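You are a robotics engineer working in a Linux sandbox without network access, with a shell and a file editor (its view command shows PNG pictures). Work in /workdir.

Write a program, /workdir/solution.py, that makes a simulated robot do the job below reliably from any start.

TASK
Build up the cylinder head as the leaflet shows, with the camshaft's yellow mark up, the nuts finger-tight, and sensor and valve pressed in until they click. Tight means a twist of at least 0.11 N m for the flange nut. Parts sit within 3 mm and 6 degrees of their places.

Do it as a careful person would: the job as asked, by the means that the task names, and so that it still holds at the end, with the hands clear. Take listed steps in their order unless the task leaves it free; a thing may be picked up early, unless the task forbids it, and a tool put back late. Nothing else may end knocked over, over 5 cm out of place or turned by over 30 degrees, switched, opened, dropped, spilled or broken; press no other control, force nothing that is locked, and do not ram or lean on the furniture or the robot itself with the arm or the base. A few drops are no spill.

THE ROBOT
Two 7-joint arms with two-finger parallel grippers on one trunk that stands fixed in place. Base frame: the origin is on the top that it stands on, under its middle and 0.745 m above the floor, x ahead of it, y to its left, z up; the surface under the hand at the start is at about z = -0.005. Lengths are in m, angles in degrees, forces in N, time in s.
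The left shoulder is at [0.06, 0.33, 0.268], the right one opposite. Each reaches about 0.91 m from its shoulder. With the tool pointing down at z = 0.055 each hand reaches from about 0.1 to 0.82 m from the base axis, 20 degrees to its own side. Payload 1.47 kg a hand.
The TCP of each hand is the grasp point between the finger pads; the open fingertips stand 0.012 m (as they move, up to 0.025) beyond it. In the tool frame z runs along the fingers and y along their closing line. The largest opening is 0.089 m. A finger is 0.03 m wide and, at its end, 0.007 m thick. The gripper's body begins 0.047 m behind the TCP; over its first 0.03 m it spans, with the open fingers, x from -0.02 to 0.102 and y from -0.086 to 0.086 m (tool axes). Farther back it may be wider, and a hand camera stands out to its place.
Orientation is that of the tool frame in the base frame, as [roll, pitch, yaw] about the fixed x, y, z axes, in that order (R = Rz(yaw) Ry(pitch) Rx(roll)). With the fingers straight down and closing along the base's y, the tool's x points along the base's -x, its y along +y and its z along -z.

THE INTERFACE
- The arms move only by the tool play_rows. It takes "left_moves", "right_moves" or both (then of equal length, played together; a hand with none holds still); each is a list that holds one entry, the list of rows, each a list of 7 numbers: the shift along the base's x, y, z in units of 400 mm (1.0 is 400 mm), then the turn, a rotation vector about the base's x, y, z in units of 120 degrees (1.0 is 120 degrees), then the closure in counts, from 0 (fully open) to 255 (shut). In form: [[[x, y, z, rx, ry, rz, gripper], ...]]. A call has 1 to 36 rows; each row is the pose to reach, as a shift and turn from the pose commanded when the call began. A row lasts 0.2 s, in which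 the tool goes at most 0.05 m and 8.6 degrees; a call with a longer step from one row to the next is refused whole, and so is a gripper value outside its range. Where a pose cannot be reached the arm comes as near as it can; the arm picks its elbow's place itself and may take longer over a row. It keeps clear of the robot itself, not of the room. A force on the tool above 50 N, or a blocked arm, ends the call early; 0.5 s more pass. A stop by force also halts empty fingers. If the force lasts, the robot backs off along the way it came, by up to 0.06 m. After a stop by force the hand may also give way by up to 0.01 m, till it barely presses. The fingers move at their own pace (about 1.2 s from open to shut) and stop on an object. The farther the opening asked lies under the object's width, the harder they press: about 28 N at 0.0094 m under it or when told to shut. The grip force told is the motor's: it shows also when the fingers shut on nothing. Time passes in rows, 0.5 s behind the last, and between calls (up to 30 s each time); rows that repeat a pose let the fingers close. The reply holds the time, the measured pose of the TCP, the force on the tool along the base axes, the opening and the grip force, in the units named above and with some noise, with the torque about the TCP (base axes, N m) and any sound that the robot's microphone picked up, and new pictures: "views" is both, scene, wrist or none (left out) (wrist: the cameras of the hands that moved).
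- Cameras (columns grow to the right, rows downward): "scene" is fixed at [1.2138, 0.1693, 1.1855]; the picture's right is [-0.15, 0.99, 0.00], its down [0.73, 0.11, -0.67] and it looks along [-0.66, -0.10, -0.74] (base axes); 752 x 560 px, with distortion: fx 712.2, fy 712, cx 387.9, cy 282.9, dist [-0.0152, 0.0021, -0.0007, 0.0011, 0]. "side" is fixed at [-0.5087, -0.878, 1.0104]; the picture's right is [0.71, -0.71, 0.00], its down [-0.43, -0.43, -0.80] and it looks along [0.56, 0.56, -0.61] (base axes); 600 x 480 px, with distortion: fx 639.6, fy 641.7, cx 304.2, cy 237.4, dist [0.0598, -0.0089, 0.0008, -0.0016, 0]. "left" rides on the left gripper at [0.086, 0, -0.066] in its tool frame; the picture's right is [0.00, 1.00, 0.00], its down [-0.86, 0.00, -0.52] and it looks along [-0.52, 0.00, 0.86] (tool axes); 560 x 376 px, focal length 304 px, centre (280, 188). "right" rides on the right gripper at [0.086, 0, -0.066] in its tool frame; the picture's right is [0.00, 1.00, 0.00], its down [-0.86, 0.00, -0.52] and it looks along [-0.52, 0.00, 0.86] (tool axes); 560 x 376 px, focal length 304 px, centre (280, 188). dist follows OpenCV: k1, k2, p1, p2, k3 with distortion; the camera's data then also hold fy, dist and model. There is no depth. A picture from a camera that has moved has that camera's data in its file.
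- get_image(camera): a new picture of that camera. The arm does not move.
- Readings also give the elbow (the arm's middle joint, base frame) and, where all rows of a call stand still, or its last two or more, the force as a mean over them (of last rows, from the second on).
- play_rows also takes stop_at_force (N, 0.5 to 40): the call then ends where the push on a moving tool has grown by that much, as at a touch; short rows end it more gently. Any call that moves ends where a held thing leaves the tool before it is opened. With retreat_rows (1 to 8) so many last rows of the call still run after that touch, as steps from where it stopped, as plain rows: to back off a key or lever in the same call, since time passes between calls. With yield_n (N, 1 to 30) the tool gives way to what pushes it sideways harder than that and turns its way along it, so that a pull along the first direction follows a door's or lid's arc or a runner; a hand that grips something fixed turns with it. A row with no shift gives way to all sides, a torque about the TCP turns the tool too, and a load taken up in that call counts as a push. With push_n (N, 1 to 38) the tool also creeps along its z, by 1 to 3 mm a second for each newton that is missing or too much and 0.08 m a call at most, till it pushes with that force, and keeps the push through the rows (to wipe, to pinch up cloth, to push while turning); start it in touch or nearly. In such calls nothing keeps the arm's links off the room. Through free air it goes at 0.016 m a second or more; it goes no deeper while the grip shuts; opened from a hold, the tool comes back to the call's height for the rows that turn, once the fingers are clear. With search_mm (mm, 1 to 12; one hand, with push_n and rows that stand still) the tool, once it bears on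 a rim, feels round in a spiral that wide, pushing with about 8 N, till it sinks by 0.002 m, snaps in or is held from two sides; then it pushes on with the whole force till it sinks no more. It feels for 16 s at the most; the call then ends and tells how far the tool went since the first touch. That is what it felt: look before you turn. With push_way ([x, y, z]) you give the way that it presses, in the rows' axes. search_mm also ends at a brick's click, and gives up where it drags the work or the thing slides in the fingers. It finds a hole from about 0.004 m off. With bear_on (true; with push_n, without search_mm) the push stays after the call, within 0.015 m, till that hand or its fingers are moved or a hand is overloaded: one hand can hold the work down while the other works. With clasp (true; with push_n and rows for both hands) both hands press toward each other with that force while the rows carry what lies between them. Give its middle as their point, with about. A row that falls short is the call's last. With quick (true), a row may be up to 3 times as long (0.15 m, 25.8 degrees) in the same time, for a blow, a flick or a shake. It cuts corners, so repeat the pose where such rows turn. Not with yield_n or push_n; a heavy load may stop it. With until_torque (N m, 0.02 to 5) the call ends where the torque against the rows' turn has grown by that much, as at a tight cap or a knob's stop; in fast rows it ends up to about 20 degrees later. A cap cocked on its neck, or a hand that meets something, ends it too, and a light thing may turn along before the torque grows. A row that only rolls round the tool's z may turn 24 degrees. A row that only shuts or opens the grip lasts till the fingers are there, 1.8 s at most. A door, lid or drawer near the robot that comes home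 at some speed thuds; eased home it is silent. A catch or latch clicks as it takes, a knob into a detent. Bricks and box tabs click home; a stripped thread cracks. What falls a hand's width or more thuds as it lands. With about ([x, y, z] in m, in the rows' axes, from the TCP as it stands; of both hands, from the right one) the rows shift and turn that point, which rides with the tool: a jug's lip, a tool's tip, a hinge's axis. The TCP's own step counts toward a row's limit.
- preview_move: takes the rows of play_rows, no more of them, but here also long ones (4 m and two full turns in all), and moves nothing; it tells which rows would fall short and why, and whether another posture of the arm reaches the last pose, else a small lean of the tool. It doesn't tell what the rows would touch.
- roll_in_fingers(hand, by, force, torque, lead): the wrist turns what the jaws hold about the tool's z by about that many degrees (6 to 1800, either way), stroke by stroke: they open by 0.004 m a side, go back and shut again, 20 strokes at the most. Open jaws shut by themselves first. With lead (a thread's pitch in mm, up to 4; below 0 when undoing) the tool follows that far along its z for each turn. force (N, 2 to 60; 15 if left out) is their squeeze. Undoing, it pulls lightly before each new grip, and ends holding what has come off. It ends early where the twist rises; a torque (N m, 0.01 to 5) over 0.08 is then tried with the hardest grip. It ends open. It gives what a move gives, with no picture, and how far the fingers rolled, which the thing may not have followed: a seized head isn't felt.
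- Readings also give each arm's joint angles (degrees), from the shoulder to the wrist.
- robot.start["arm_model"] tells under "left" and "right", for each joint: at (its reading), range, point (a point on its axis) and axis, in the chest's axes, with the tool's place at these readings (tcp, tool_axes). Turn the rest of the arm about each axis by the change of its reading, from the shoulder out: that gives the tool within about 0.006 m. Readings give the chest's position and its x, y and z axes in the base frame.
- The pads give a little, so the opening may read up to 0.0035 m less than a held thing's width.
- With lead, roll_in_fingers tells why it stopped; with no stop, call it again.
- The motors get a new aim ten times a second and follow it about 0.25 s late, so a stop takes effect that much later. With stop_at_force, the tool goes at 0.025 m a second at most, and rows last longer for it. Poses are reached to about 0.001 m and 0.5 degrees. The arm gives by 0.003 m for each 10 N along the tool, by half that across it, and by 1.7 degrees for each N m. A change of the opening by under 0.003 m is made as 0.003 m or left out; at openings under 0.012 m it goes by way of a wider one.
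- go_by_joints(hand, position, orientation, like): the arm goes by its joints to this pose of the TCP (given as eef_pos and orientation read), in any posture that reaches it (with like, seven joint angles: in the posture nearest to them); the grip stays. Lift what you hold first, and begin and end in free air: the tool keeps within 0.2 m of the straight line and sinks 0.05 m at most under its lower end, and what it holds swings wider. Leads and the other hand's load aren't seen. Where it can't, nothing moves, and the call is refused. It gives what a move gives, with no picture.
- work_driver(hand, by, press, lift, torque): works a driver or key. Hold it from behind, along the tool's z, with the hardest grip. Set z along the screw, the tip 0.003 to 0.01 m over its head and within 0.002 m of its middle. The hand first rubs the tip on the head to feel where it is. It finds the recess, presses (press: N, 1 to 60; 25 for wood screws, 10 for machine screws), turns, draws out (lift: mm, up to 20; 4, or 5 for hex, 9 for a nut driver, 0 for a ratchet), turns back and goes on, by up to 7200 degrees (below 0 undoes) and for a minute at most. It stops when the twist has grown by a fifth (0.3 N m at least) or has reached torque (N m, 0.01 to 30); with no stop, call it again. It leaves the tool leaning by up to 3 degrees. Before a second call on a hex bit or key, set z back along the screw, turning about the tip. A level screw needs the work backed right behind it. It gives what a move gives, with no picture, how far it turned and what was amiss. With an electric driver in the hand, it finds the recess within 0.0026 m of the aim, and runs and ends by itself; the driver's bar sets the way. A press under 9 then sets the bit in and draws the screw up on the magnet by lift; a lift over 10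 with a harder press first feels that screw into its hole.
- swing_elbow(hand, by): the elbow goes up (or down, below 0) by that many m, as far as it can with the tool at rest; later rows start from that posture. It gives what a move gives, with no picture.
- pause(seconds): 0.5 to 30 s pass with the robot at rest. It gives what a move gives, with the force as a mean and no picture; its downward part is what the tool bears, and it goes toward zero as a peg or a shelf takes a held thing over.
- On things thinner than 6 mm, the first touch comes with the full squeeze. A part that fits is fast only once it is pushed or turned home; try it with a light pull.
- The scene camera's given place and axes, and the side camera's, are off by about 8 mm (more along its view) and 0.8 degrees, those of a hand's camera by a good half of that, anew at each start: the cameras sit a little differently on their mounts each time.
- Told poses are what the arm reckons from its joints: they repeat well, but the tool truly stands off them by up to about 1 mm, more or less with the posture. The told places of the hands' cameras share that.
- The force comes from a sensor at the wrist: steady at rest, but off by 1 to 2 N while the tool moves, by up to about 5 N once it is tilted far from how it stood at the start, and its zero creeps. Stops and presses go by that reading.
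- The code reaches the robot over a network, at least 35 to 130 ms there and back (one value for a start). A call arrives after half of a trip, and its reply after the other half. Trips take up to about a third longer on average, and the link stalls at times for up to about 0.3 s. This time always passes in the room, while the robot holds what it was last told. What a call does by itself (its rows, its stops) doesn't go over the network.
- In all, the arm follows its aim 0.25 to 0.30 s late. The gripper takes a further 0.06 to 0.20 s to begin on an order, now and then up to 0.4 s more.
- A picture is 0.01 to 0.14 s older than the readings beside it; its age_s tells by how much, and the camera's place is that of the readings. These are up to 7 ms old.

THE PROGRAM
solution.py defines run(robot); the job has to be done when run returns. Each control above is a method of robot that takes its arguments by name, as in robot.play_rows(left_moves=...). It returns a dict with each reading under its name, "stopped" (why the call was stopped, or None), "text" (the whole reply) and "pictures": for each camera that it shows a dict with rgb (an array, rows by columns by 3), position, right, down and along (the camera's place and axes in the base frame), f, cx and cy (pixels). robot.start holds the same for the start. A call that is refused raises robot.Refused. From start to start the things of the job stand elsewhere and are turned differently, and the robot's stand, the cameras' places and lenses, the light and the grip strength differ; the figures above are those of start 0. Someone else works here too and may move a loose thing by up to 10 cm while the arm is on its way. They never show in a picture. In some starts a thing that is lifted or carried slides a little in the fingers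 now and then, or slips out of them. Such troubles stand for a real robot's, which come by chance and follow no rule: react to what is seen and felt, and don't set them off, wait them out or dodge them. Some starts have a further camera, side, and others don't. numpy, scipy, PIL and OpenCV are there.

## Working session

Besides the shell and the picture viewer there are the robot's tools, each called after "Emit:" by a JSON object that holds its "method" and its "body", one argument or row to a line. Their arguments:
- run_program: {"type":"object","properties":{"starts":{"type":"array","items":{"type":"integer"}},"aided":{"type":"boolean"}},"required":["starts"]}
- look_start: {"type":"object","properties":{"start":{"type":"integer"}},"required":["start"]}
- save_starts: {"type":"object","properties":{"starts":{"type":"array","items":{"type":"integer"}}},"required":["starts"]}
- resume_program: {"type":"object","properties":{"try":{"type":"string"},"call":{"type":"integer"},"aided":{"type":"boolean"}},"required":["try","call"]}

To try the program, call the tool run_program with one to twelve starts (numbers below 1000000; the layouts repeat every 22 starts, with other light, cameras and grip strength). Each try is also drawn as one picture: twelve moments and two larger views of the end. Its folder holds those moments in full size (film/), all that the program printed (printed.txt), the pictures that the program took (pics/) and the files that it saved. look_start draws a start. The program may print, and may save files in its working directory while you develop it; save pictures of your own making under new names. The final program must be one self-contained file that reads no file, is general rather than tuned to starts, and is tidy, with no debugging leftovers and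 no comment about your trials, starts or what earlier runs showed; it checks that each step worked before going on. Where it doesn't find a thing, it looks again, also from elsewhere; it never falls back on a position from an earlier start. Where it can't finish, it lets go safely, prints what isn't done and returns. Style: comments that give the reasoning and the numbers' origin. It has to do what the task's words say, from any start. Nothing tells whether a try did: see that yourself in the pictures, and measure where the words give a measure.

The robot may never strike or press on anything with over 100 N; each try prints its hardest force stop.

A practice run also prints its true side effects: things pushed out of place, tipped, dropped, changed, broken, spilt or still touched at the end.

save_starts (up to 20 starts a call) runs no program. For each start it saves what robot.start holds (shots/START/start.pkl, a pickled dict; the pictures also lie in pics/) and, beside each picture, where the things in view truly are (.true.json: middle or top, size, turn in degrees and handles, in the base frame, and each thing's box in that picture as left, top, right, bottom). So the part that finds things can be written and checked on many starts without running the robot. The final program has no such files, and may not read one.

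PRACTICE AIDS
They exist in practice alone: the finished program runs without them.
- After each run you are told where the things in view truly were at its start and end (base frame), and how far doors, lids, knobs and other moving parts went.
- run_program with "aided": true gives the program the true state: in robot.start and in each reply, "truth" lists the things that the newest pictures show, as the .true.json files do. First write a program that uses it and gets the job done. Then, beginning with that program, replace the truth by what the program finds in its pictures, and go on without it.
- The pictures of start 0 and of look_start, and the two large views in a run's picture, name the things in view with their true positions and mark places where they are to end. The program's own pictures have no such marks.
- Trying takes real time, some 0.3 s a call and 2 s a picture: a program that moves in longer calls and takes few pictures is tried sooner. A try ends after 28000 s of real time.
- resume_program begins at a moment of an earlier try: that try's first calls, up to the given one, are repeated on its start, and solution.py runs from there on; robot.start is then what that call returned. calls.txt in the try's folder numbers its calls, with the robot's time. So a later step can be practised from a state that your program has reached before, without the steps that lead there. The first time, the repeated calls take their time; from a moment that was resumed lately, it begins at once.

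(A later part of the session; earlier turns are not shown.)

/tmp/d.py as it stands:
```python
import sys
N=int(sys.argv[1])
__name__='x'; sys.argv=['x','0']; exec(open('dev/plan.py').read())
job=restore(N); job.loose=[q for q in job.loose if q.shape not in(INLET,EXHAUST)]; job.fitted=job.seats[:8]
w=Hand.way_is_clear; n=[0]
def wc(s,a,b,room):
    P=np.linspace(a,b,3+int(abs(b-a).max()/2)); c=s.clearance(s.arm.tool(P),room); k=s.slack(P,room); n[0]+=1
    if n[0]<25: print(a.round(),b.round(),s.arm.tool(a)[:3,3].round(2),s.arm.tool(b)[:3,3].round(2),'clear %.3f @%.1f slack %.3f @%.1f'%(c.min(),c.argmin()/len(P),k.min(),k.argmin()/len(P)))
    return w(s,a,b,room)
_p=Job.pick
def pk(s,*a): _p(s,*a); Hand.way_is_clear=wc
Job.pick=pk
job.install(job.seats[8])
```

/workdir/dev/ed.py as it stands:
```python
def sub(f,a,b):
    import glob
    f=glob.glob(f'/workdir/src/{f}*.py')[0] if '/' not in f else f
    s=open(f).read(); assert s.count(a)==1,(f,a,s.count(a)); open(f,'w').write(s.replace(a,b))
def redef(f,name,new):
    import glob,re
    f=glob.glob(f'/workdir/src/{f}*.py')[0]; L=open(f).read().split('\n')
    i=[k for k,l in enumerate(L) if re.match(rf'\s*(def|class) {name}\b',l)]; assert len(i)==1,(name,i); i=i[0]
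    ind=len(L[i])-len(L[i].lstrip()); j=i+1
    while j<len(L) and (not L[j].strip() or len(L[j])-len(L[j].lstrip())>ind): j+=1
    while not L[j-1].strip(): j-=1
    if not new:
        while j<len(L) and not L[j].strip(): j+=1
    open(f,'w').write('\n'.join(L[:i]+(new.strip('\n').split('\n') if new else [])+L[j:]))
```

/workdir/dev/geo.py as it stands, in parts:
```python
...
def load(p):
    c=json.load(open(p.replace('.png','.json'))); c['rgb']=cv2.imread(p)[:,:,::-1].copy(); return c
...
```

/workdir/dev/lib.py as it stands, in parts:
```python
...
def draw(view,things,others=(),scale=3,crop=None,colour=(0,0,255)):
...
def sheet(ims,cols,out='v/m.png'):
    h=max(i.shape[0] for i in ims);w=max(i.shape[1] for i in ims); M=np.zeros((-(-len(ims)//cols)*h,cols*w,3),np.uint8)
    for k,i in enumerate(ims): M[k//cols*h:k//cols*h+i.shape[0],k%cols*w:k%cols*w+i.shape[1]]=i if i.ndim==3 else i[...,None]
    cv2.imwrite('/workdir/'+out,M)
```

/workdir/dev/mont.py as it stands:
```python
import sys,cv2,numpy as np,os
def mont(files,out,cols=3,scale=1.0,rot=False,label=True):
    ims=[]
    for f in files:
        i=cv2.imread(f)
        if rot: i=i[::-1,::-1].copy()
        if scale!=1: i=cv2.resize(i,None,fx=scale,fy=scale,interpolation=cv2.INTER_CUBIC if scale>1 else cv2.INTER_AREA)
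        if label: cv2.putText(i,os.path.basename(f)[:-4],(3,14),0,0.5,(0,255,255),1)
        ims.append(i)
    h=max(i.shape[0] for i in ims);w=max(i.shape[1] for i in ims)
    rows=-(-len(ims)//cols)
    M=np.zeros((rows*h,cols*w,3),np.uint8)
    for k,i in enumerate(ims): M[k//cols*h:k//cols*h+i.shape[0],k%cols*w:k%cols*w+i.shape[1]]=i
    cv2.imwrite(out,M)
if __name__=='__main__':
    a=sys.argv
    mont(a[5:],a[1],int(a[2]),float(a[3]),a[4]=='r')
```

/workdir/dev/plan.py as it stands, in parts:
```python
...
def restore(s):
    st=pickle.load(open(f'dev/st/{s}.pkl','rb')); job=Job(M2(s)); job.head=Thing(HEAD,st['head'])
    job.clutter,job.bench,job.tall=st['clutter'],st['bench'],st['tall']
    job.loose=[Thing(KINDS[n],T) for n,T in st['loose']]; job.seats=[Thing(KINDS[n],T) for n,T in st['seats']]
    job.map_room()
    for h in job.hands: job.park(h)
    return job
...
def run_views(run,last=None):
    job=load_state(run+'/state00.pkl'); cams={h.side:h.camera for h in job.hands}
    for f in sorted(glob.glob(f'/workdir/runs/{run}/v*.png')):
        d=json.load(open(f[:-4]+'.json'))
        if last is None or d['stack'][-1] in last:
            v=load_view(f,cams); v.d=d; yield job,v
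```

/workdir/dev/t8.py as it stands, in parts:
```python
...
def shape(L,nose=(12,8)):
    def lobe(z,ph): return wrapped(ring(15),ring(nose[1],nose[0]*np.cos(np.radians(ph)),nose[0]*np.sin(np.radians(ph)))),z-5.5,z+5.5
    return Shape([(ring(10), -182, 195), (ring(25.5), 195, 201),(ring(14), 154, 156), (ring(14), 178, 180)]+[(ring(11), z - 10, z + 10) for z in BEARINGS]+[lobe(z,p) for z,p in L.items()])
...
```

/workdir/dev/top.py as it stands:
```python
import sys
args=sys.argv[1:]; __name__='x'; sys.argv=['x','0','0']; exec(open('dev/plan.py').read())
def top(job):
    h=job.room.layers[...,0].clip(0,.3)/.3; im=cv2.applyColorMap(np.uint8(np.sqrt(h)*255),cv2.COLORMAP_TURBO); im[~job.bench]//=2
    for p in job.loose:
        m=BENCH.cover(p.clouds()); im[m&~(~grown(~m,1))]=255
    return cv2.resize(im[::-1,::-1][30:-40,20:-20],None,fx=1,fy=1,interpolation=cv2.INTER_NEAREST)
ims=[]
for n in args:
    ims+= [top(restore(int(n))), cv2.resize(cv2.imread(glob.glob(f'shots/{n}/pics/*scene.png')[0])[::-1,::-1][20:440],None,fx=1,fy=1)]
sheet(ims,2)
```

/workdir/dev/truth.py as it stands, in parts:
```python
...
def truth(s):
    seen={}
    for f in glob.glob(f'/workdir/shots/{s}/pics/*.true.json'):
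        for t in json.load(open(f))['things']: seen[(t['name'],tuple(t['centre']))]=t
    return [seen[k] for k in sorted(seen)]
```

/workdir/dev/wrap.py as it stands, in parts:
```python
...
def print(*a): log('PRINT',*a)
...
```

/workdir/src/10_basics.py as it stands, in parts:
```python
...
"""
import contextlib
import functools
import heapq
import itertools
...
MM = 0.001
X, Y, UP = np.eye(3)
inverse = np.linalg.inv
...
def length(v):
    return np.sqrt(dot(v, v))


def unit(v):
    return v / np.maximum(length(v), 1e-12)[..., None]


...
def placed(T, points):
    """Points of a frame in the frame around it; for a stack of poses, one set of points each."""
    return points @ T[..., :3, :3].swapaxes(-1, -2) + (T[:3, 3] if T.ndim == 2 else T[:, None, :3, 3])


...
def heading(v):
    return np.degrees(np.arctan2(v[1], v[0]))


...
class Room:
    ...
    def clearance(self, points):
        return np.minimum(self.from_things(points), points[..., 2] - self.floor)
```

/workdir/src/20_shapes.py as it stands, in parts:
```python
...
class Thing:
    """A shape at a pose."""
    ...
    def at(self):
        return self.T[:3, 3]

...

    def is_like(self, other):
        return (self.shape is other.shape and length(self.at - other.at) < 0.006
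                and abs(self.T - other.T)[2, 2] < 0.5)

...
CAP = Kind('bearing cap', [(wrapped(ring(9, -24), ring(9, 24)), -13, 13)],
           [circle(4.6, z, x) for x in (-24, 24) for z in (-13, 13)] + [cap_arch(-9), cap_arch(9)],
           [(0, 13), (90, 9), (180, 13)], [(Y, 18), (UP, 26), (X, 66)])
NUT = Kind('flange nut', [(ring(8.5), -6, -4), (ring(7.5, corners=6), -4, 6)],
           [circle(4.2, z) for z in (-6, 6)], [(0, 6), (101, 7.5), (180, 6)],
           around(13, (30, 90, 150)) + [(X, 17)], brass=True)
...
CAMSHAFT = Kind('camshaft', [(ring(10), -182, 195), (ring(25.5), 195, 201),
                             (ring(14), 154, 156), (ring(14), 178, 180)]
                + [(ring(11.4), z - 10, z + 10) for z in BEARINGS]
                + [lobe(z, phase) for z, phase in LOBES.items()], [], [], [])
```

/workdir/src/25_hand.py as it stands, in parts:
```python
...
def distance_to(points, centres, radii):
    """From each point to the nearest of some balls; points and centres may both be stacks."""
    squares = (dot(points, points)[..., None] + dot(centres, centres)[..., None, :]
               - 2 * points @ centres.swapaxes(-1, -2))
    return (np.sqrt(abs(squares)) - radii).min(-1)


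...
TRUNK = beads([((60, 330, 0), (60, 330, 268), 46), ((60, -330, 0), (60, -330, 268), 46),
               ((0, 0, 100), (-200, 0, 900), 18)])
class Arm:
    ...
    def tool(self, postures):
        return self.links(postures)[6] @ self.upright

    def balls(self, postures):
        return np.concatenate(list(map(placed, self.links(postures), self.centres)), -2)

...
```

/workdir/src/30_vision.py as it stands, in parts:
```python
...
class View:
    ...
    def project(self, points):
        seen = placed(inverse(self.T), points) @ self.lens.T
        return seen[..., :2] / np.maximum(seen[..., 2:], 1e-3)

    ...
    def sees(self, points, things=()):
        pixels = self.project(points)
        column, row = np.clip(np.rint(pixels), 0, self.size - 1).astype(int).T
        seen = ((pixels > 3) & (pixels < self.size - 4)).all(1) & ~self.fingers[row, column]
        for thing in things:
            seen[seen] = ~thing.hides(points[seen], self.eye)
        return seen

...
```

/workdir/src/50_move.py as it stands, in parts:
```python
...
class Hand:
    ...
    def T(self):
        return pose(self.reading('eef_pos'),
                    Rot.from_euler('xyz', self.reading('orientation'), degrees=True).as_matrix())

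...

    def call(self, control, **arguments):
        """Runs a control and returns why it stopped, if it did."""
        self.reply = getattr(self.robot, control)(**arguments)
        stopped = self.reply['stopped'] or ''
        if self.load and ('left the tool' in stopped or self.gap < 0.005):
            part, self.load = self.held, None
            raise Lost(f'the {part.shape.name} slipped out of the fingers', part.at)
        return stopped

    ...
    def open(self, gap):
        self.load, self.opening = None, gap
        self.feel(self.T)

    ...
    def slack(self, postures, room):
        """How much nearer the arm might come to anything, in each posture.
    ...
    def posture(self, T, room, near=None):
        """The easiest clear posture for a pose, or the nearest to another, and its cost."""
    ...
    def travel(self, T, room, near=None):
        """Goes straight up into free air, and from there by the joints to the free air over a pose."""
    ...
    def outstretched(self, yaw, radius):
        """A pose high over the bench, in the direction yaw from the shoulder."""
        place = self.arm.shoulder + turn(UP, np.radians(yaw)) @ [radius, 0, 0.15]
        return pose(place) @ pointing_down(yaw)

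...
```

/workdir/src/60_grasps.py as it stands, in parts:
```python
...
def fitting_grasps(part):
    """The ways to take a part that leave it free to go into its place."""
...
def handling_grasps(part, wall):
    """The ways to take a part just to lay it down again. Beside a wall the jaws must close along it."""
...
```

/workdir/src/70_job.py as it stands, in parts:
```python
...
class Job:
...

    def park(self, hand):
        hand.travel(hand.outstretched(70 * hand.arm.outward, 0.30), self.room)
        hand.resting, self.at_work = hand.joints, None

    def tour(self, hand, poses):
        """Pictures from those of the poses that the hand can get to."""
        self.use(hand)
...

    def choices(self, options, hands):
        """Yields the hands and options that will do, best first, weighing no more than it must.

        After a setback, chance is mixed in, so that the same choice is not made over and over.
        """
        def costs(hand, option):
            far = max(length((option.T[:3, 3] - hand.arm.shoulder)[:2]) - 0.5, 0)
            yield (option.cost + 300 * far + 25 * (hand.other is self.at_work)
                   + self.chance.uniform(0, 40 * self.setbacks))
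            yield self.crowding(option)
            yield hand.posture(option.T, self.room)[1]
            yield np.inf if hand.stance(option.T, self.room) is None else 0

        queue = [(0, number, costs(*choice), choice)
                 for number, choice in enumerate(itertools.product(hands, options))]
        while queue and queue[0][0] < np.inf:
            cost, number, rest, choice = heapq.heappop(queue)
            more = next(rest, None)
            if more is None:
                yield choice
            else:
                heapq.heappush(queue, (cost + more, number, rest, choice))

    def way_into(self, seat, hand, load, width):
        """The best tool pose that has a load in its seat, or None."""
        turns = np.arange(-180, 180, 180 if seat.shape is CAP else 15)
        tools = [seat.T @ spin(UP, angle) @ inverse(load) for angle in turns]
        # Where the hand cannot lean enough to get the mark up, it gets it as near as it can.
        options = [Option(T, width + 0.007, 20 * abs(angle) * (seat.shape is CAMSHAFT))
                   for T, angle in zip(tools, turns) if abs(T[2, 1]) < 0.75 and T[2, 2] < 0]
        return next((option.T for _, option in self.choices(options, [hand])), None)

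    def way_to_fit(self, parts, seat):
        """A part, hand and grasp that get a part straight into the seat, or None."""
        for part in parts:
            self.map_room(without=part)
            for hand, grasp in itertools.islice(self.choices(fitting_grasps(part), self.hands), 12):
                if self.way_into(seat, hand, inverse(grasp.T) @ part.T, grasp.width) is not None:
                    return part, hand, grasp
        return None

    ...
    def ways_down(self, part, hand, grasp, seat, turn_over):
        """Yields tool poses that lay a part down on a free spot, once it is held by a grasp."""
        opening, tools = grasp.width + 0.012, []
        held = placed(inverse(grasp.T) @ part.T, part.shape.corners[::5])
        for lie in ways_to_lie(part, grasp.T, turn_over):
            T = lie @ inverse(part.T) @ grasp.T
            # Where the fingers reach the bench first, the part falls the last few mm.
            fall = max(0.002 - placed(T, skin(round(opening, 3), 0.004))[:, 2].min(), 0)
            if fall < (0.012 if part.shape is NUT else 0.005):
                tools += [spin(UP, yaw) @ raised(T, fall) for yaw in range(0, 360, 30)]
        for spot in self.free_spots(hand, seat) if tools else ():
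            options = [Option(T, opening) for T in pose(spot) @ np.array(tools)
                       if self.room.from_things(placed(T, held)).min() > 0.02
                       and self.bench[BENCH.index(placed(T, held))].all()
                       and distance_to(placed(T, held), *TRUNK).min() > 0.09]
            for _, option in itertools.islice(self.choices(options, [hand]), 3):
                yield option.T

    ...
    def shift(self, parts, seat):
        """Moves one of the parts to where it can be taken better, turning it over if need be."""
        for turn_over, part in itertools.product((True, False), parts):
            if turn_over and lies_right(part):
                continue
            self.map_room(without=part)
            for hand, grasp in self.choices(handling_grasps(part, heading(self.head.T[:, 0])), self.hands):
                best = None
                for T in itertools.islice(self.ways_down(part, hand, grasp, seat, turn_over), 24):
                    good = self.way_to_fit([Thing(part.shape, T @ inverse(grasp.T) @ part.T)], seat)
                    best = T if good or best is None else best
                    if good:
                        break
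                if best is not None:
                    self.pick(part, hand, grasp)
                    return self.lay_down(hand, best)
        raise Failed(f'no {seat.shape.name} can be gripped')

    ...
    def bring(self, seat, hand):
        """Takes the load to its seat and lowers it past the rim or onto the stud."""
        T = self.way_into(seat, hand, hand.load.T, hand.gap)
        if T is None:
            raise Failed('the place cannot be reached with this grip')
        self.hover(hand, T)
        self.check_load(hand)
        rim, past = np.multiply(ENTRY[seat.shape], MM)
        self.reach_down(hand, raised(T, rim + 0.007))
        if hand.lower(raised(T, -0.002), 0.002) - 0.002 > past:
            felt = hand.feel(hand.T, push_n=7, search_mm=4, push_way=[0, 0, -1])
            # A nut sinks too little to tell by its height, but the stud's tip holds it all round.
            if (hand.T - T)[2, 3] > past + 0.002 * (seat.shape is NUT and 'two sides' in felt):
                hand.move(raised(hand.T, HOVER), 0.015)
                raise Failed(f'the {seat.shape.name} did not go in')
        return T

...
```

```bash
cd /workdir && cat > /tmp/e.py <<'EOF'
exec(open('dev/ed.py').read())
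redef('50','way_is_clear','''
    def way_is_clear(self, start, goal, room):
        """From a tight spot, any way will do on which it gets no tighter."""
        postures = np.linspace(start, goal, 3 + int(abs(goal - start).max() / 2))
        return all(spare.min() > min(spare[0], 0) - MM for spare in (
            self.clearance(self.arm.tool(postures), room) - 0.015, self.slack(postures, room)))
''')
EOF
python /tmp/e.py; cat >> /tmp/d.py <<'EOF'
EOF
sed -i 's/if n\[0\]<25/if n[0]<4/' /tmp/d.py
cat > /tmp/d2.py <<'EOF'
import sys
__name__='x'; sys.argv=['x','0','0']; exec(open('dev/plan.py').read())
for N in range(22):
    job=restore(N); p=[q for q in job.loose if q.shape is CAMSHAFT][0]; P=placed(p.T,CAMSHAFT.corners[::3]); o=[]
    for h in job.hands:
        b=h.arm.balls(h.resting)
        o.append([int(1000*distance_to(P+z*UP,b,h.arm.radii).min()) for z in(.1,.15,.2,.25,.3)])
    print(N,p.at.round(2),int(1000*distance_to(P,*TRUNK).min()),o)
EOF
timeout 200 python /tmp/d2.py & for n in 11 13 17; do timeout 200 python /tmp/d.py $n 2>&1 | tail -12; done; wait
```

```text
  pick camshaft [0.159 0.033 0.017] right yaw 100 lean 0 open+ 12 crowd 0
[ 95. -10. -16. 127.  -3.  63. -20.] [ 27. -12.   8. 117.  -1.  76. -62.] [0.15 0.08 0.23] [ 0.4  -0.09  0.3 ] clear 0.005 @0.8 slack -0.008 @0.0
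[ 95. -10. -16. 127.  -3.  63. -20.] [ 29. -11.   6. 106.  -1.  86. -62.] [0.15 0.08 0.23] [ 0.4  -0.09  0.36] clear 0.015 @0.6 slack -0.008 @0.0
[ 29. -11.   6. 106.  -1.  86. -62.] [ 27. -12.   8. 117.  -1.  76. -62.] [ 0.4  -0.09  0.36] [ 0.4  -0.09  0.3 ] clear 0.028 @0.9 slack 0.024 @0.0
  into yaw 97 lean 2 crowd 1 [ 29.  -3.   7. 135.  -2.  50. -60.] cpu 2
  pick camshaft [ 0.177 -0.17   0.016] left yaw 86 lean 10 open+ 12 crowd 0
  LAY camshaft [0.513 0.196 0.032] yaw 90 lean 10
[ 73.  15.  -0. 107.  11.  62. 154.] [ 20.  11.  -5. 112.   4.  67. 103.] [ 0.18 -0.17  0.17] [0.51 0.2  0.17] clear 0.000 @0.1 slack -0.007 @0.0
[ 73.  15.  -0. 107.  11.  62. 154.] [ 16.   8.  -1. 106.   3.  76. 104.] [ 0.18 -0.17  0.17] [0.51 0.2  0.23] clear 0.000 @0.1 slack -0.007 @0.0
[ 73.  15.  -0. 107.  11.  62. 154.] [ 22.   7.  -7.  96.   4.  87. 104.] [ 0.18 -0.17  0.17] [0.51 0.2  0.3 ] clear 0.000 @0.1 slack -0.007 @0.0
  pick camshaft [0.51  0.2   0.017] left yaw -90 lean 1 open+ 12 crowd 10
  into yaw 91 lean 2 crowd 1 [-40.   1.  84. 132.   1.  47. 135.] cpu 5
0 [0.11 0.   0.03] 84 [[102, 71, 48, 23, 10], [137, 108, 82, 56, 41]]
1 [0.14 0.08 0.01] 35 [[83, 37, -5, -27, -29], [213, 187, 163, 139, 123]]
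2 [ 0.14 -0.01  0.01] 84 [[162, 128, 104, 83, 65], [118, 83, 57, 32, 11]]
3 [0.24 0.05 0.03] 141 [[126, 97, 78, 73, 74], [188, 166, 149, 134, 125]]
4 [0.2  0.07 0.04] 86 [[88, 49, 25, 18, 22], [199, 177, 157, 139, 131]]
5 [ 0.15 -0.04  0.02] 106 [[142, 115, 90, 66, 55], [127, 89, 61, 43, 29]]
6 [ 0.24 -0.06  0.04] 152 [[171, 150, 132, 117, 108], [134, 105, 87, 83, 83]]
7 [ 0.23 -0.04  0.03] 142 [[163, 140, 124, 110, 100], [133, 102, 83, 72, 67]]
8 [0.22 0.15 0.03] 66 [[88, 47, 20, 13, 31], [277, 258, 239, 224, 217]]
9 [0.23 0.09 0.04] 109 [[99, 66, 46, 44, 52], [217, 196, 178, 161, 154]]
10 [0.21 0.17 0.01] 116 [[121, 84, 57, 50, 53], [289, 266, 244, 226, 216]]
11 [0.16 0.03 0.02] 64 [[94, 56, 29, 6, -10], [181, 152, 130, 111, 95]]
12 [ 0.19 -0.12  0.02] 79 [[220, 198, 176, 158, 149], [117, 73, 35, 12, 17]]
13 [ 0.18 -0.17  0.02] 40 [[290, 267, 245, 227, 217], [90, 42, 0, -16, -3]]
14 [0.29 0.12 0.03] 176 [[157, 132, 115, 112, 122], [268, 250, 234, 220, 212]]
15 [ 0.14 -0.08  0.02] 87 [[179, 153, 128, 105, 94], [120, 77, 41, 23, 16]]
16 [ 0.25 -0.09  0.01] 110 [[348, 323, 302, 285, 275], [222, 196, 173, 150, 134]]
17 [0.2  0.07 0.04] 101 [[97, 60, 39, 33, 37], [192, 170, 149, 129, 121]]
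18 [0.28 0.03 0.03] 183 [[158, 135, 119, 115, 115], [194, 171, 157, 145, 136]]
19 [ 0.17 -0.2   0.02] 34 [[285, 262, 240, 226, 219], [97, 49, 3, -27, -20]]
20 [ 0.12 -0.01  0.01] 95 [[128, 96, 73, 49, 30], [144, 107, 79, 54, 29]]
21 [0.2  0.07 0.03] 61 [[81, 38, 5, -6, -7], [206, 184, 165, 148, 139]]
  pick camshaft [0.201 0.071 0.036] right yaw 84 lean 10 open+ 12 crowd 55
  LAY camshaft [ 0.268 -0.404  0.033] yaw -150 lean -10
[ 28.  -9.  46. 131.  -4.  53.  -8.] [-23. -41.  -1. 160.   4.  70. 125.] [0.2  0.08 0.19] [ 0.27 -0.4   0.17] clear 0.000 @0.1 slack 0.017 @0.0
[ 28.  -9.  46. 131.  -4.  53.  -8.] [ 30. -14.  43. 125.  -1.  63. -12.] [0.2  0.08 0.19] [0.2  0.08 0.25] clear 0.028 @0.0 slack 0.012 @0.9
[ 30. -14.  43. 125.  -1.  63. -12.] [-23. -41.  -1. 160.   4.  70. 125.] [0.2  0.08 0.25] [ 0.27 -0.4   0.17] clear 0.000 @0.4 slack 0.012 @0.0
  pick camshaft [ 0.27  -0.4    0.018] right yaw -150 lean -10 open+ 12 crowd 0
  into yaw 89 lean -6 crowd 0 [ 69.   1. -15. 131.   6.  43. -39.] cpu 6
```

```bash
cd /workdir && ls shots/*/pics/*side.png | wc -l; python dev/mont.py v/m.png 3 0.8 n $(ls shots/*/pics/*side.png | head -6)
```

```text
28
```

View /workdir/v/m.png

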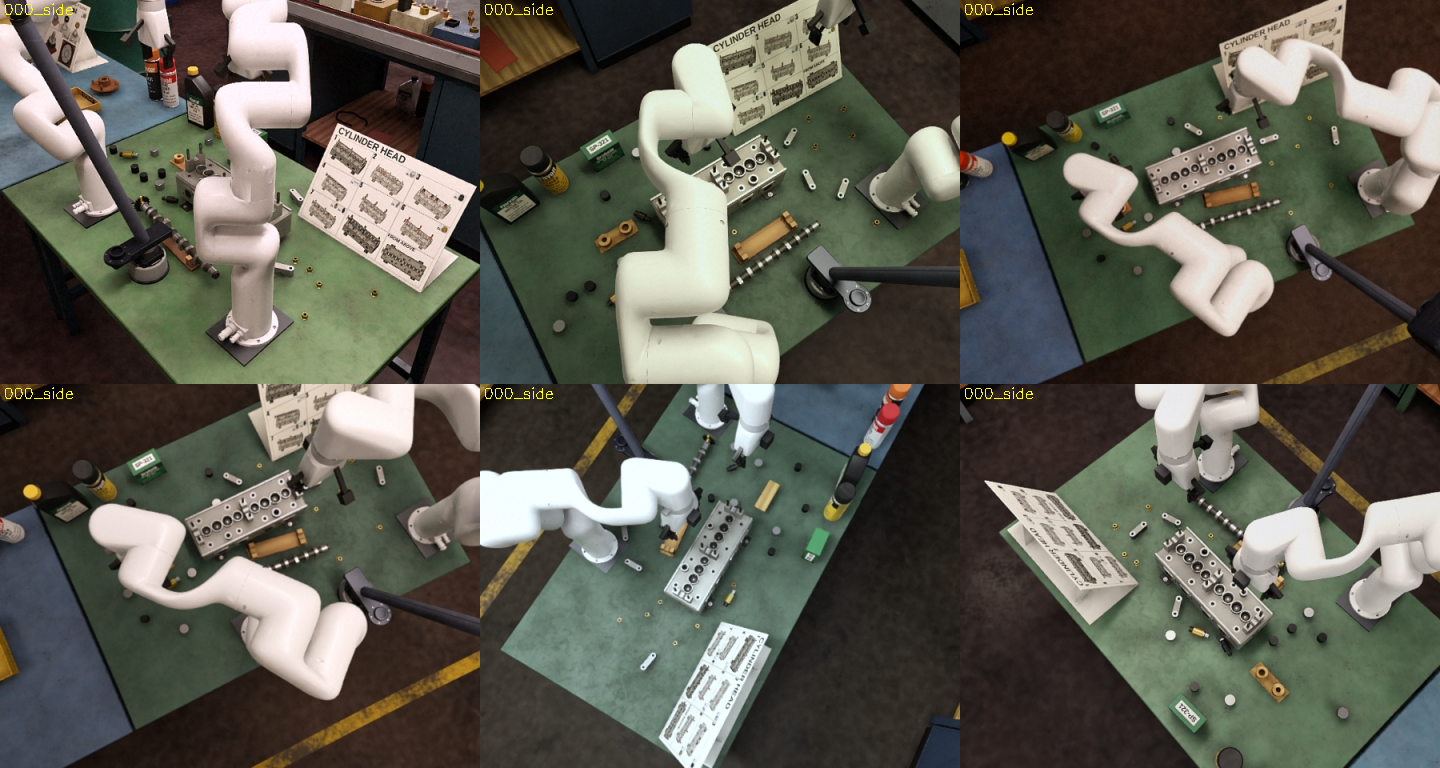

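```bash
cd /workdir && cat > /tmp/e.py <<'EOF'
exec(open('dev/ed.py').read())
redef('70','park','''
    def park(self, hand):
        """Pointing back over the aisle, an arm turns its shoulder's bulge away from the work."""
        hand.travel(hand.outstretched(155 * hand.arm.outward, 0.38), self.room)
        hand.resting, self.at_work = hand.joints, None
''')
sub('10','import contextlib\n','import contextlib\nimport copy\n')
sub('50','''    def call(self''','''    def holding(self, load):
        """A copy of the hand with another load, to plan with."""
        twin = copy.copy(self)
        twin.load = load
        return twin

    def call(self''')
sub('70','def choices(self, options, hands):','def choices(self, options, hands, part=None, load=None):')
sub('70','''        After a setback, chance''','''        The options take up a part, or bring a load, or are for the empty hand.
        After a setback, chance''')
sub('70','''            yield hand.posture(option.T, self.room)[1]
''','''            hand = hand.holding(part.seen_from(option.T) if part else load)
            yield hand.posture(option.T, self.room)[1]
''')
sub('20','''    def is_like(''','''    def seen_from(self, T):
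        return Thing(self.shape, inverse(T) @ self.T)

    def is_like(''')
sub('70','''@ inverse(load) for angle''','''@ inverse(load.T) for angle''')
sub('70','''self.choices(options, [hand])), None)''','''self.choices(options, [hand], load=load)), None)''')
sub('70','''self.choices(fitting_grasps(part), self.hands), 12)''','''self.choices(fitting_grasps(part), self.hands, part), 12)''')
sub('70','''hand, inverse(grasp.T) @ part.T, grasp.width)''','''hand, part.seen_from(grasp.T), grasp.width)''')
sub('70','''        opening, tools = grasp.width + 0.012, []
        held = placed(inverse(grasp.T) @ part.T, part.shape.corners[::5])''','''        opening, load, tools = grasp.width + 0.012, part.seen_from(grasp.T), []
        held = placed(load.T, part.shape.corners[::5])''')
sub('70','T = lie @ inverse(part.T) @ grasp.T','T = lie @ inverse(load.T)')
sub('70','self.choices(options, [hand]), 3)','self.choices(options, [hand], load=load), 3)')
sub('70','''            for hand, grasp in self.choices(handling_grasps(part, heading(self.head.T[:, 0])), self.hands):
''','''            options = handling_grasps(part, heading(self.head.T[:, 0]))
            for hand, grasp in self.choices(options, self.hands, part):
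''')
sub('70','hand, hand.load.T, hand.gap)','hand, hand.load, hand.gap)')
EOF
python /tmp/e.py; cat > /tmp/d3.py <<'EOF'
import sys
__name__='x'; sys.argv=['x','0','0']; exec(open('dev/plan.py').read())
for N,K in((13,CAP),(14,NUT)):
    job=restore(N)
    for p in job.loose:
        if p.shape is K: print(N,(placed(inverse(job.head.T),p.at)*1000).round(),round(heading(p.T[:,0])))
    print([(t['name'],np.round(t['centre'],3)) for t in truth(N) if K.name[-3:] in t['name']])
EOF
timeout 100 python /tmp/d3.py; timeout 200 python dev/top.py 14 5 16
```

```text
13 [  16. -327.  -86.] 60
13 [  86. -217.  -86.] 135
13 [ -14. -207.  -86.] 29
[('bearing cap', array([ 0.366, -0.237,  0.01 ])), ('bearing cap', array([ 0.397, -0.356,  0.01 ])), ('bearing cap', array([ 0.464, -0.245,  0.01 ]))]
14 [  17. -195.  -92.] -5
14 [-266. -242.  -92.] -9
14 [  46. -340.  -92.] 1
14 [  -3. -398.  -92.] 8
14 [  93. -316.  -92.] 13
14 [  26. -277.  -92.] -20
[('flange nut', array([ 0.149, -0.145, -0.002])), ('flange nut', array([ 0.43 , -0.08 , -0.002])), ('flange nut', array([ 0.443, -0.161, -0.002])), ('flange nut', array([ 0.467, -0.223, -0.002]))]
```

View /workdir/v/m.png

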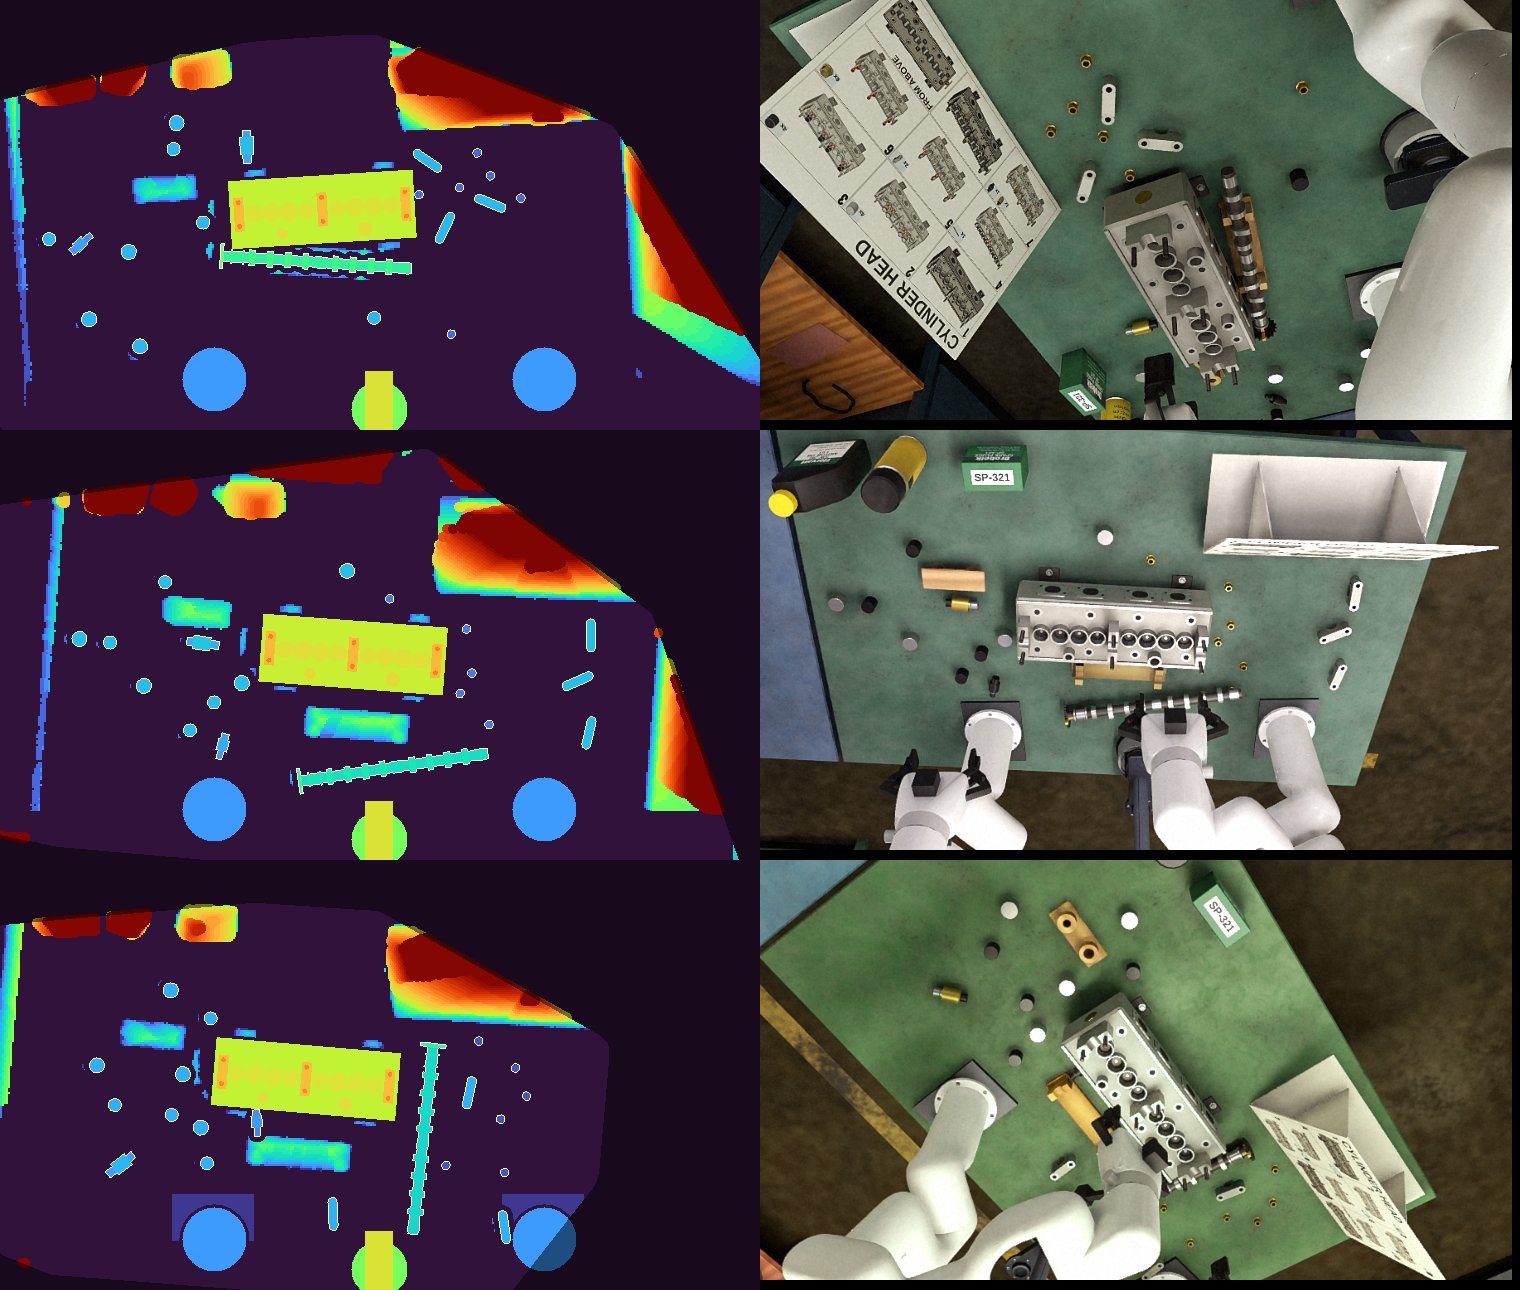

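```bash
cd /workdir && cat > /tmp/d3.py <<'EOF'
import sys
__name__='x'; sys.argv=['x','0','0']; exec(open('dev/plan.py').read())
print([(t['name'],np.round(t['centre'],3)) for t in truth(5) if 'nut' in t['name']]); job=restore(5); print([p.at for p in job.loose if p.shape is NUT])
ims=[]
for run in('029_start14','029_start13'):
  c=[]
  for job,v in run_views(run):
    e=placed(inverse(job.head.T),v.eye); P=placed(job.head.T,np.array([[0,-.184,-.0985]]))
    if e[1]<-.22 and v.sees(P)[0]: c.append((length(v.eye-P[0]),v,P))
  c.sort(key=lambda x:x[0])
  for d,v,P in c[:3]:
    im=draw(v,[job.head],scale=4); u=v.project(P)[0]*4; ims.append(cv2.getRectSubPix(im,(520,520),(float(u[0]),float(u[1])))); print(v.name,placed(inverse(job.head.T),v.eye))
sheet(ims,3)
EOF
timeout 200 python /tmp/d3.py
```

```text
[('flange nut', array([ 0.23, -0.22,  0.  ])), ('flange nut', array([ 0.333, -0.186,  0.   ])), ('flange nut', array([ 0.421, -0.175,  0.   ])), ('flange nut', array([ 0.482, -0.021,  0.   ]))]
[array([ 0.4209, -0.1742,  0.0006]), array([ 0.2299, -0.2193,  0.0006]), array([ 0.4813, -0.0206,  0.0006]), array([ 0.3328, -0.1848,  0.0006]), array([ 0.2921, -0.1615,  0.0006])]
/workdir/runs/029_start14/v047.png [-0.0012 -0.2231  0.2033]
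/workdir/runs/029_start14/v021.png [ 0.0156 -0.2698  0.2281]
/workdir/runs/029_start14/v062.png [-0.246  -0.2286  0.2856]
/workdir/runs/029_start13/v021.png [ 0.0208 -0.2628  0.2294]
/workdir/runs/029_start13/v011.png [ 0.004  -0.3839  0.3187]
/workdir/runs/029_start13/v016.png [-0.0017 -0.296   0.3761]
```

View /workdir/v/m.png

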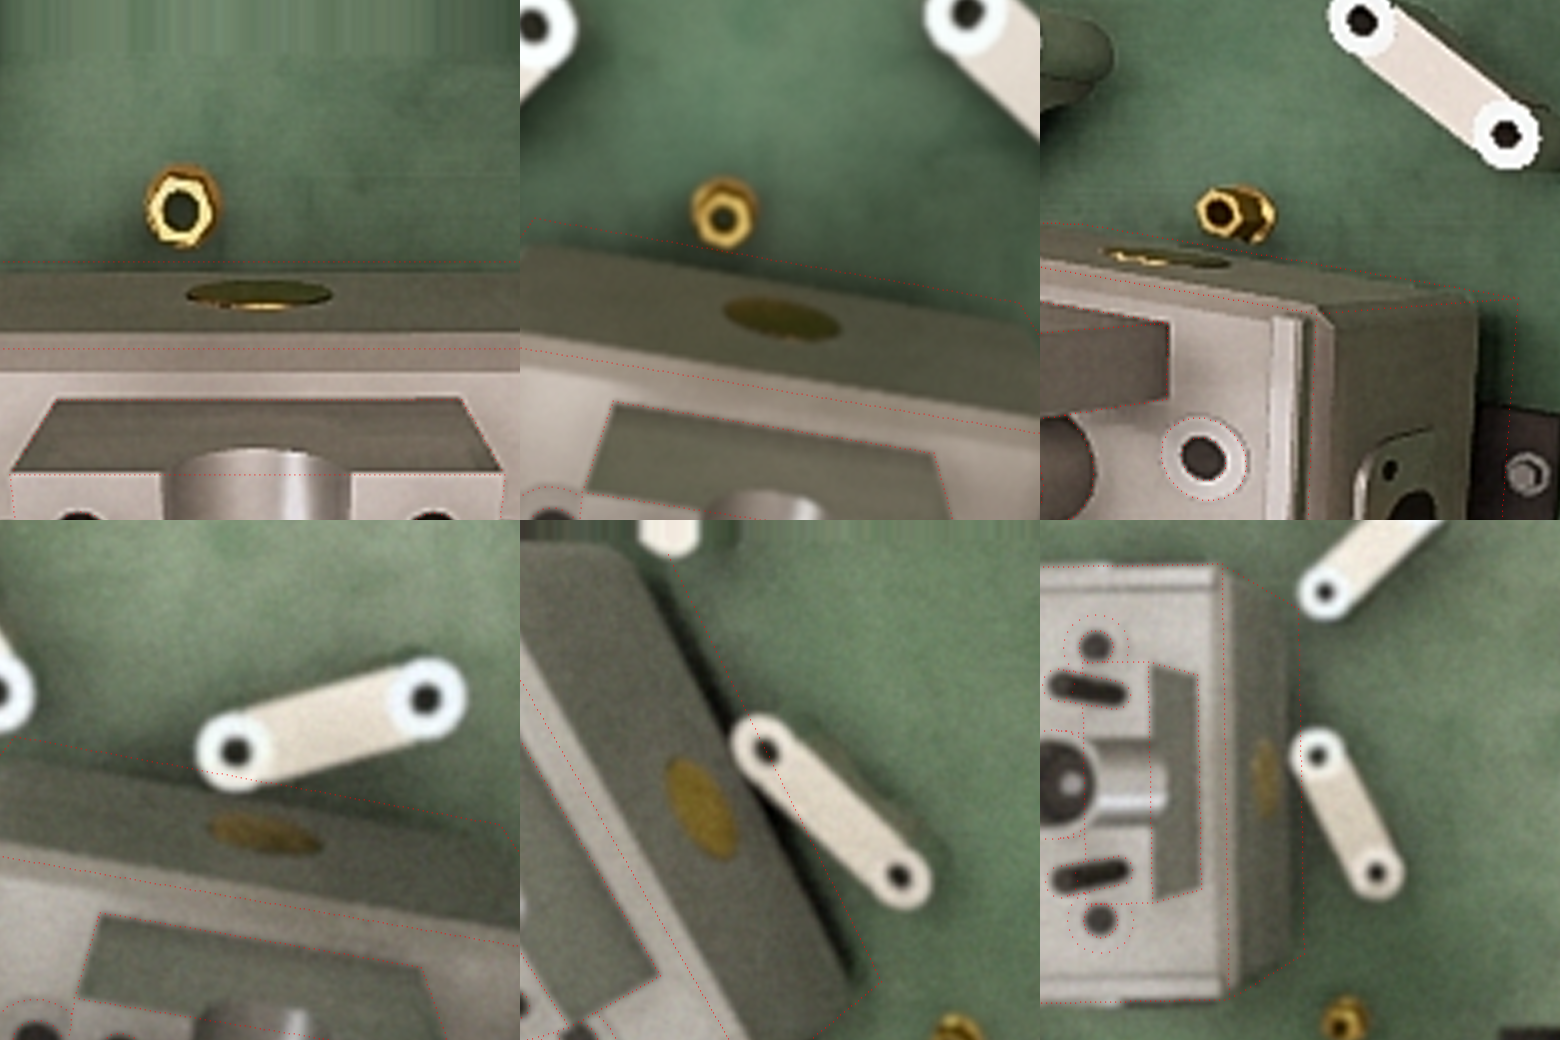

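```bash
cd /workdir && ls survey/5 runs/025_start5 | head -80 | tr '\n' ' '; cat > /tmp/d3.py <<'EOF'
import sys
__name__='x'; sys.argv=['x','0','0']; exec(open('dev/plan.py').read())
ims=[]
for run in('029_start14','029_start13','029_start12'):
  c=[]
  for job,v in run_views(run):
    e=placed(inverse(job.head.T),v.eye)
    for p,n in(((0,-.184,-.0985),-Y),((-.067,0,-.0985),-X),((0,.184,-.0985),Y)):
      P=placed(job.head.T,np.array([p]))
      if v.sees(P)[0]: c.append((-(unit(e-p)@n)/length(e-p),v,P))
  c.sort(key=lambda x:x[0])
  for d,v,P in c[:2]:
    im=draw(v,[job.head],scale=3); u=v.project(P)[0]*3; ims.append(cv2.getRectSubPix(im,(520,440),(float(u[0]),float(u[1])))); print(v.name,placed(inverse(job.head.T),v.eye))
sheet(ims,3)
EOF
timeout 200 python /tmp/d3.py
```

```text
runs/025_start5: calls.txt film film.png log.txt moves.txt pics printed.txt solution.py state00.pkl state01.pkl state02.pkl state03.pkl state04.pkl state05.pkl state06.pkl state07.pkl state08.pkl v000.json v000.png v001.json v001.png v002.json v002.png v003.json v003.png v004.json v004.png v005.json v005.png v006.json v006.png v007.json v007.png v008.json v008.png v009.json v009.png v010.json v010.png v011.json v011.png v012.json v012.png v013.json v013.png v014.json v014.png v015.json v015.png v016.json v016.png v017.json v017.png v018.json v018.png v019.json v019.png v020.json v020.png v021.json v021.png v022.json v022.png v023.json v023.png v024.json v024.png v025.json v025.png v026.json v026.png v027.json v027.png v028.json v028.png v029.json v029.png v030.json v030.png /workdir/runs/029_start14/v052.png [-0.0486  0.316   0.0855]
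/workdir/runs/029_start14/v051.png [-0.0481  0.3171  0.0865]
/workdir/runs/029_start13/v052.png [-0.2916  0.0909  0.2619]
/workdir/runs/029_start13/v001.png [0.0223 0.4491 0.3096]
/workdir/runs/029_start12/v062.png [-0.2103  0.0244  0.0733]
/workdir/runs/029_start12/v045.png [0.0079 0.3126 0.0822]
```

View /workdir/v/m.png

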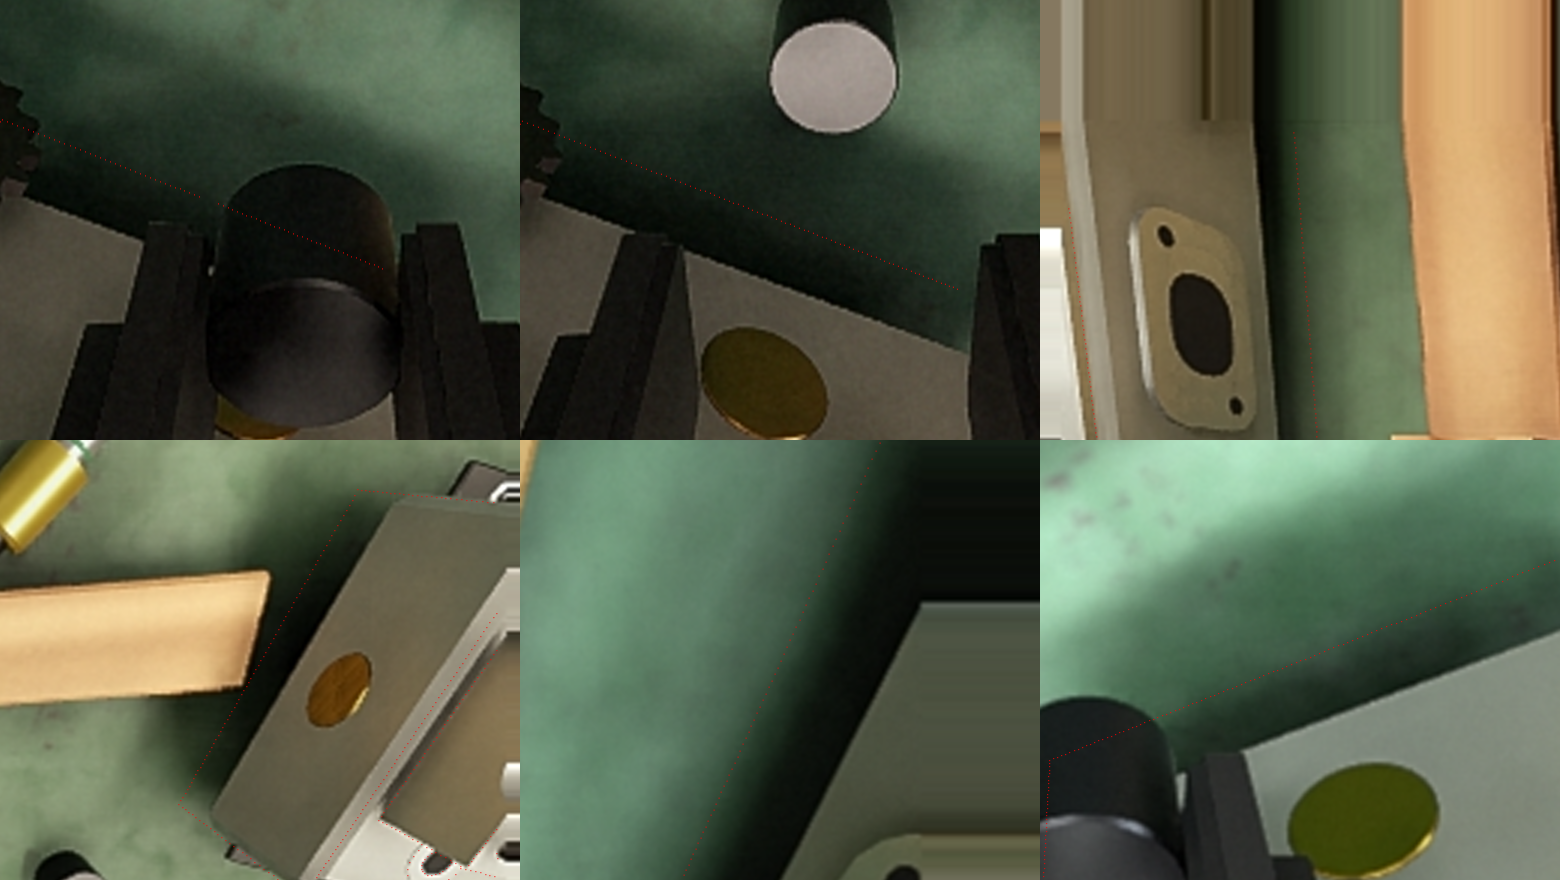

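```bash
cd /workdir && cat > /tmp/d3.py <<'EOF'
import sys
__name__='x'; sys.argv=['x','0','0']; exec(open('dev/plan.py').read())
V=[(job.head,v) for run in('029_start14','029_start13','029_start12','029_start9','029_start19') for job,v in run_views(run)]
ims=[]
for n,t,half,c in((-Y,X,.05,.184),(Y,X,.05,.184),(-X,Y,.17,.067),(X,Y,.17,.067)):
    os_=np.arange(-.02,.0301,.0005); zs=np.arange(-.105,.0101,.0005); S=np.zeros((len(zs),len(os_))); W=S+1e-6
    s=np.linspace(-half,half,35)
    for head,v in V:
        e=placed(inverse(head.T),v.eye)
        if e@n<c+.01: continue
        g=cv2.GaussianBlur(v.colour[...,0],(0,0),.7); gx,gy=cv2.Sobel(g,-1,1,0)/8,cv2.Sobel(g,-1,0,1)/8
        P=(zs[:,None,None,None]*UP+(c+os_)[None,:,None,None]*n+s[None,None,:,None]*t).reshape(-1,3); Pw=placed(head.T,P)
        ok=v.sees(Pw)
        if not ok.any(): continue
        u=v.project(Pw); d=unit(v.project(placed(head.T,P+t*.001))-u); uu=np.float32(u.reshape(-1,len(s)*len(os_),2))
        a,b=(cv2.remap(x,uu,None,cv2.INTER_LINEAR).ravel() for x in(gx,gy)); m=abs(a*d[:,1]-b*d[:,0]); m=m/(m+.1)
        w=ok/length(Pw-v.eye)
        S+=(m*w).reshape(S.shape+(-1,)).sum(-1); W+=w.reshape(S.shape+(-1,)).sum(-1)
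    R=S/W
    pk=[(round(R[i,j],2),round((c+os_[j])*1e3,1),round(zs[i]*1e3,1)) for i,j in zip(*np.nonzero(R==ndimage.maximum_filter(R,21)))]; print(n,[tuple(map(float,x)) for x in sorted(pk,reverse=True)[:6]])
    ims.append(cv2.resize(cv2.applyColorMap(np.uint8(255*R/R.max())[::-1],cv2.COLORMAP_TURBO),None,fx=3,fy=3))
sheet(ims,4)
EOF
timeout 550 python /tmp/d3.py
```

```text
[-0. -1. -0.] [(0.64, 185.0, -6.0), (0.63, 184.5, -75.0), (0.53, 178.0, -101.0), (0.45, 175.5, -1.0), (0.43, 168.5, -105.0), (0.38, 170.5, -86.5)]
[0. 1. 0.] [(0.77, 185.0, -74.5), (0.66, 185.0, -6.0), (0.38, 189.5, 5.5), (0.37, 175.5, -12.5), (0.33, 206.5, 9.0), (0.31, 166.5, -105.0)]
[-1. -0. -0.] [(0.67, 67.5, -75.5), (0.65, 65.0, 2.0), (0.44, 54.5, -105.0), (0.42, 48.0, -98.5), (0.41, 71.0, -16.5), (0.39, 77.0, 10.0)]
[1. 0. 0.] [(0.71, 68.0, -74.5), (0.65, 66.0, 3.0), (0.53, 60.0, -11.5), (0.49, 61.5, -98.0), (0.42, 56.5, -27.5), (0.42, 47.5, -44.5)]
```

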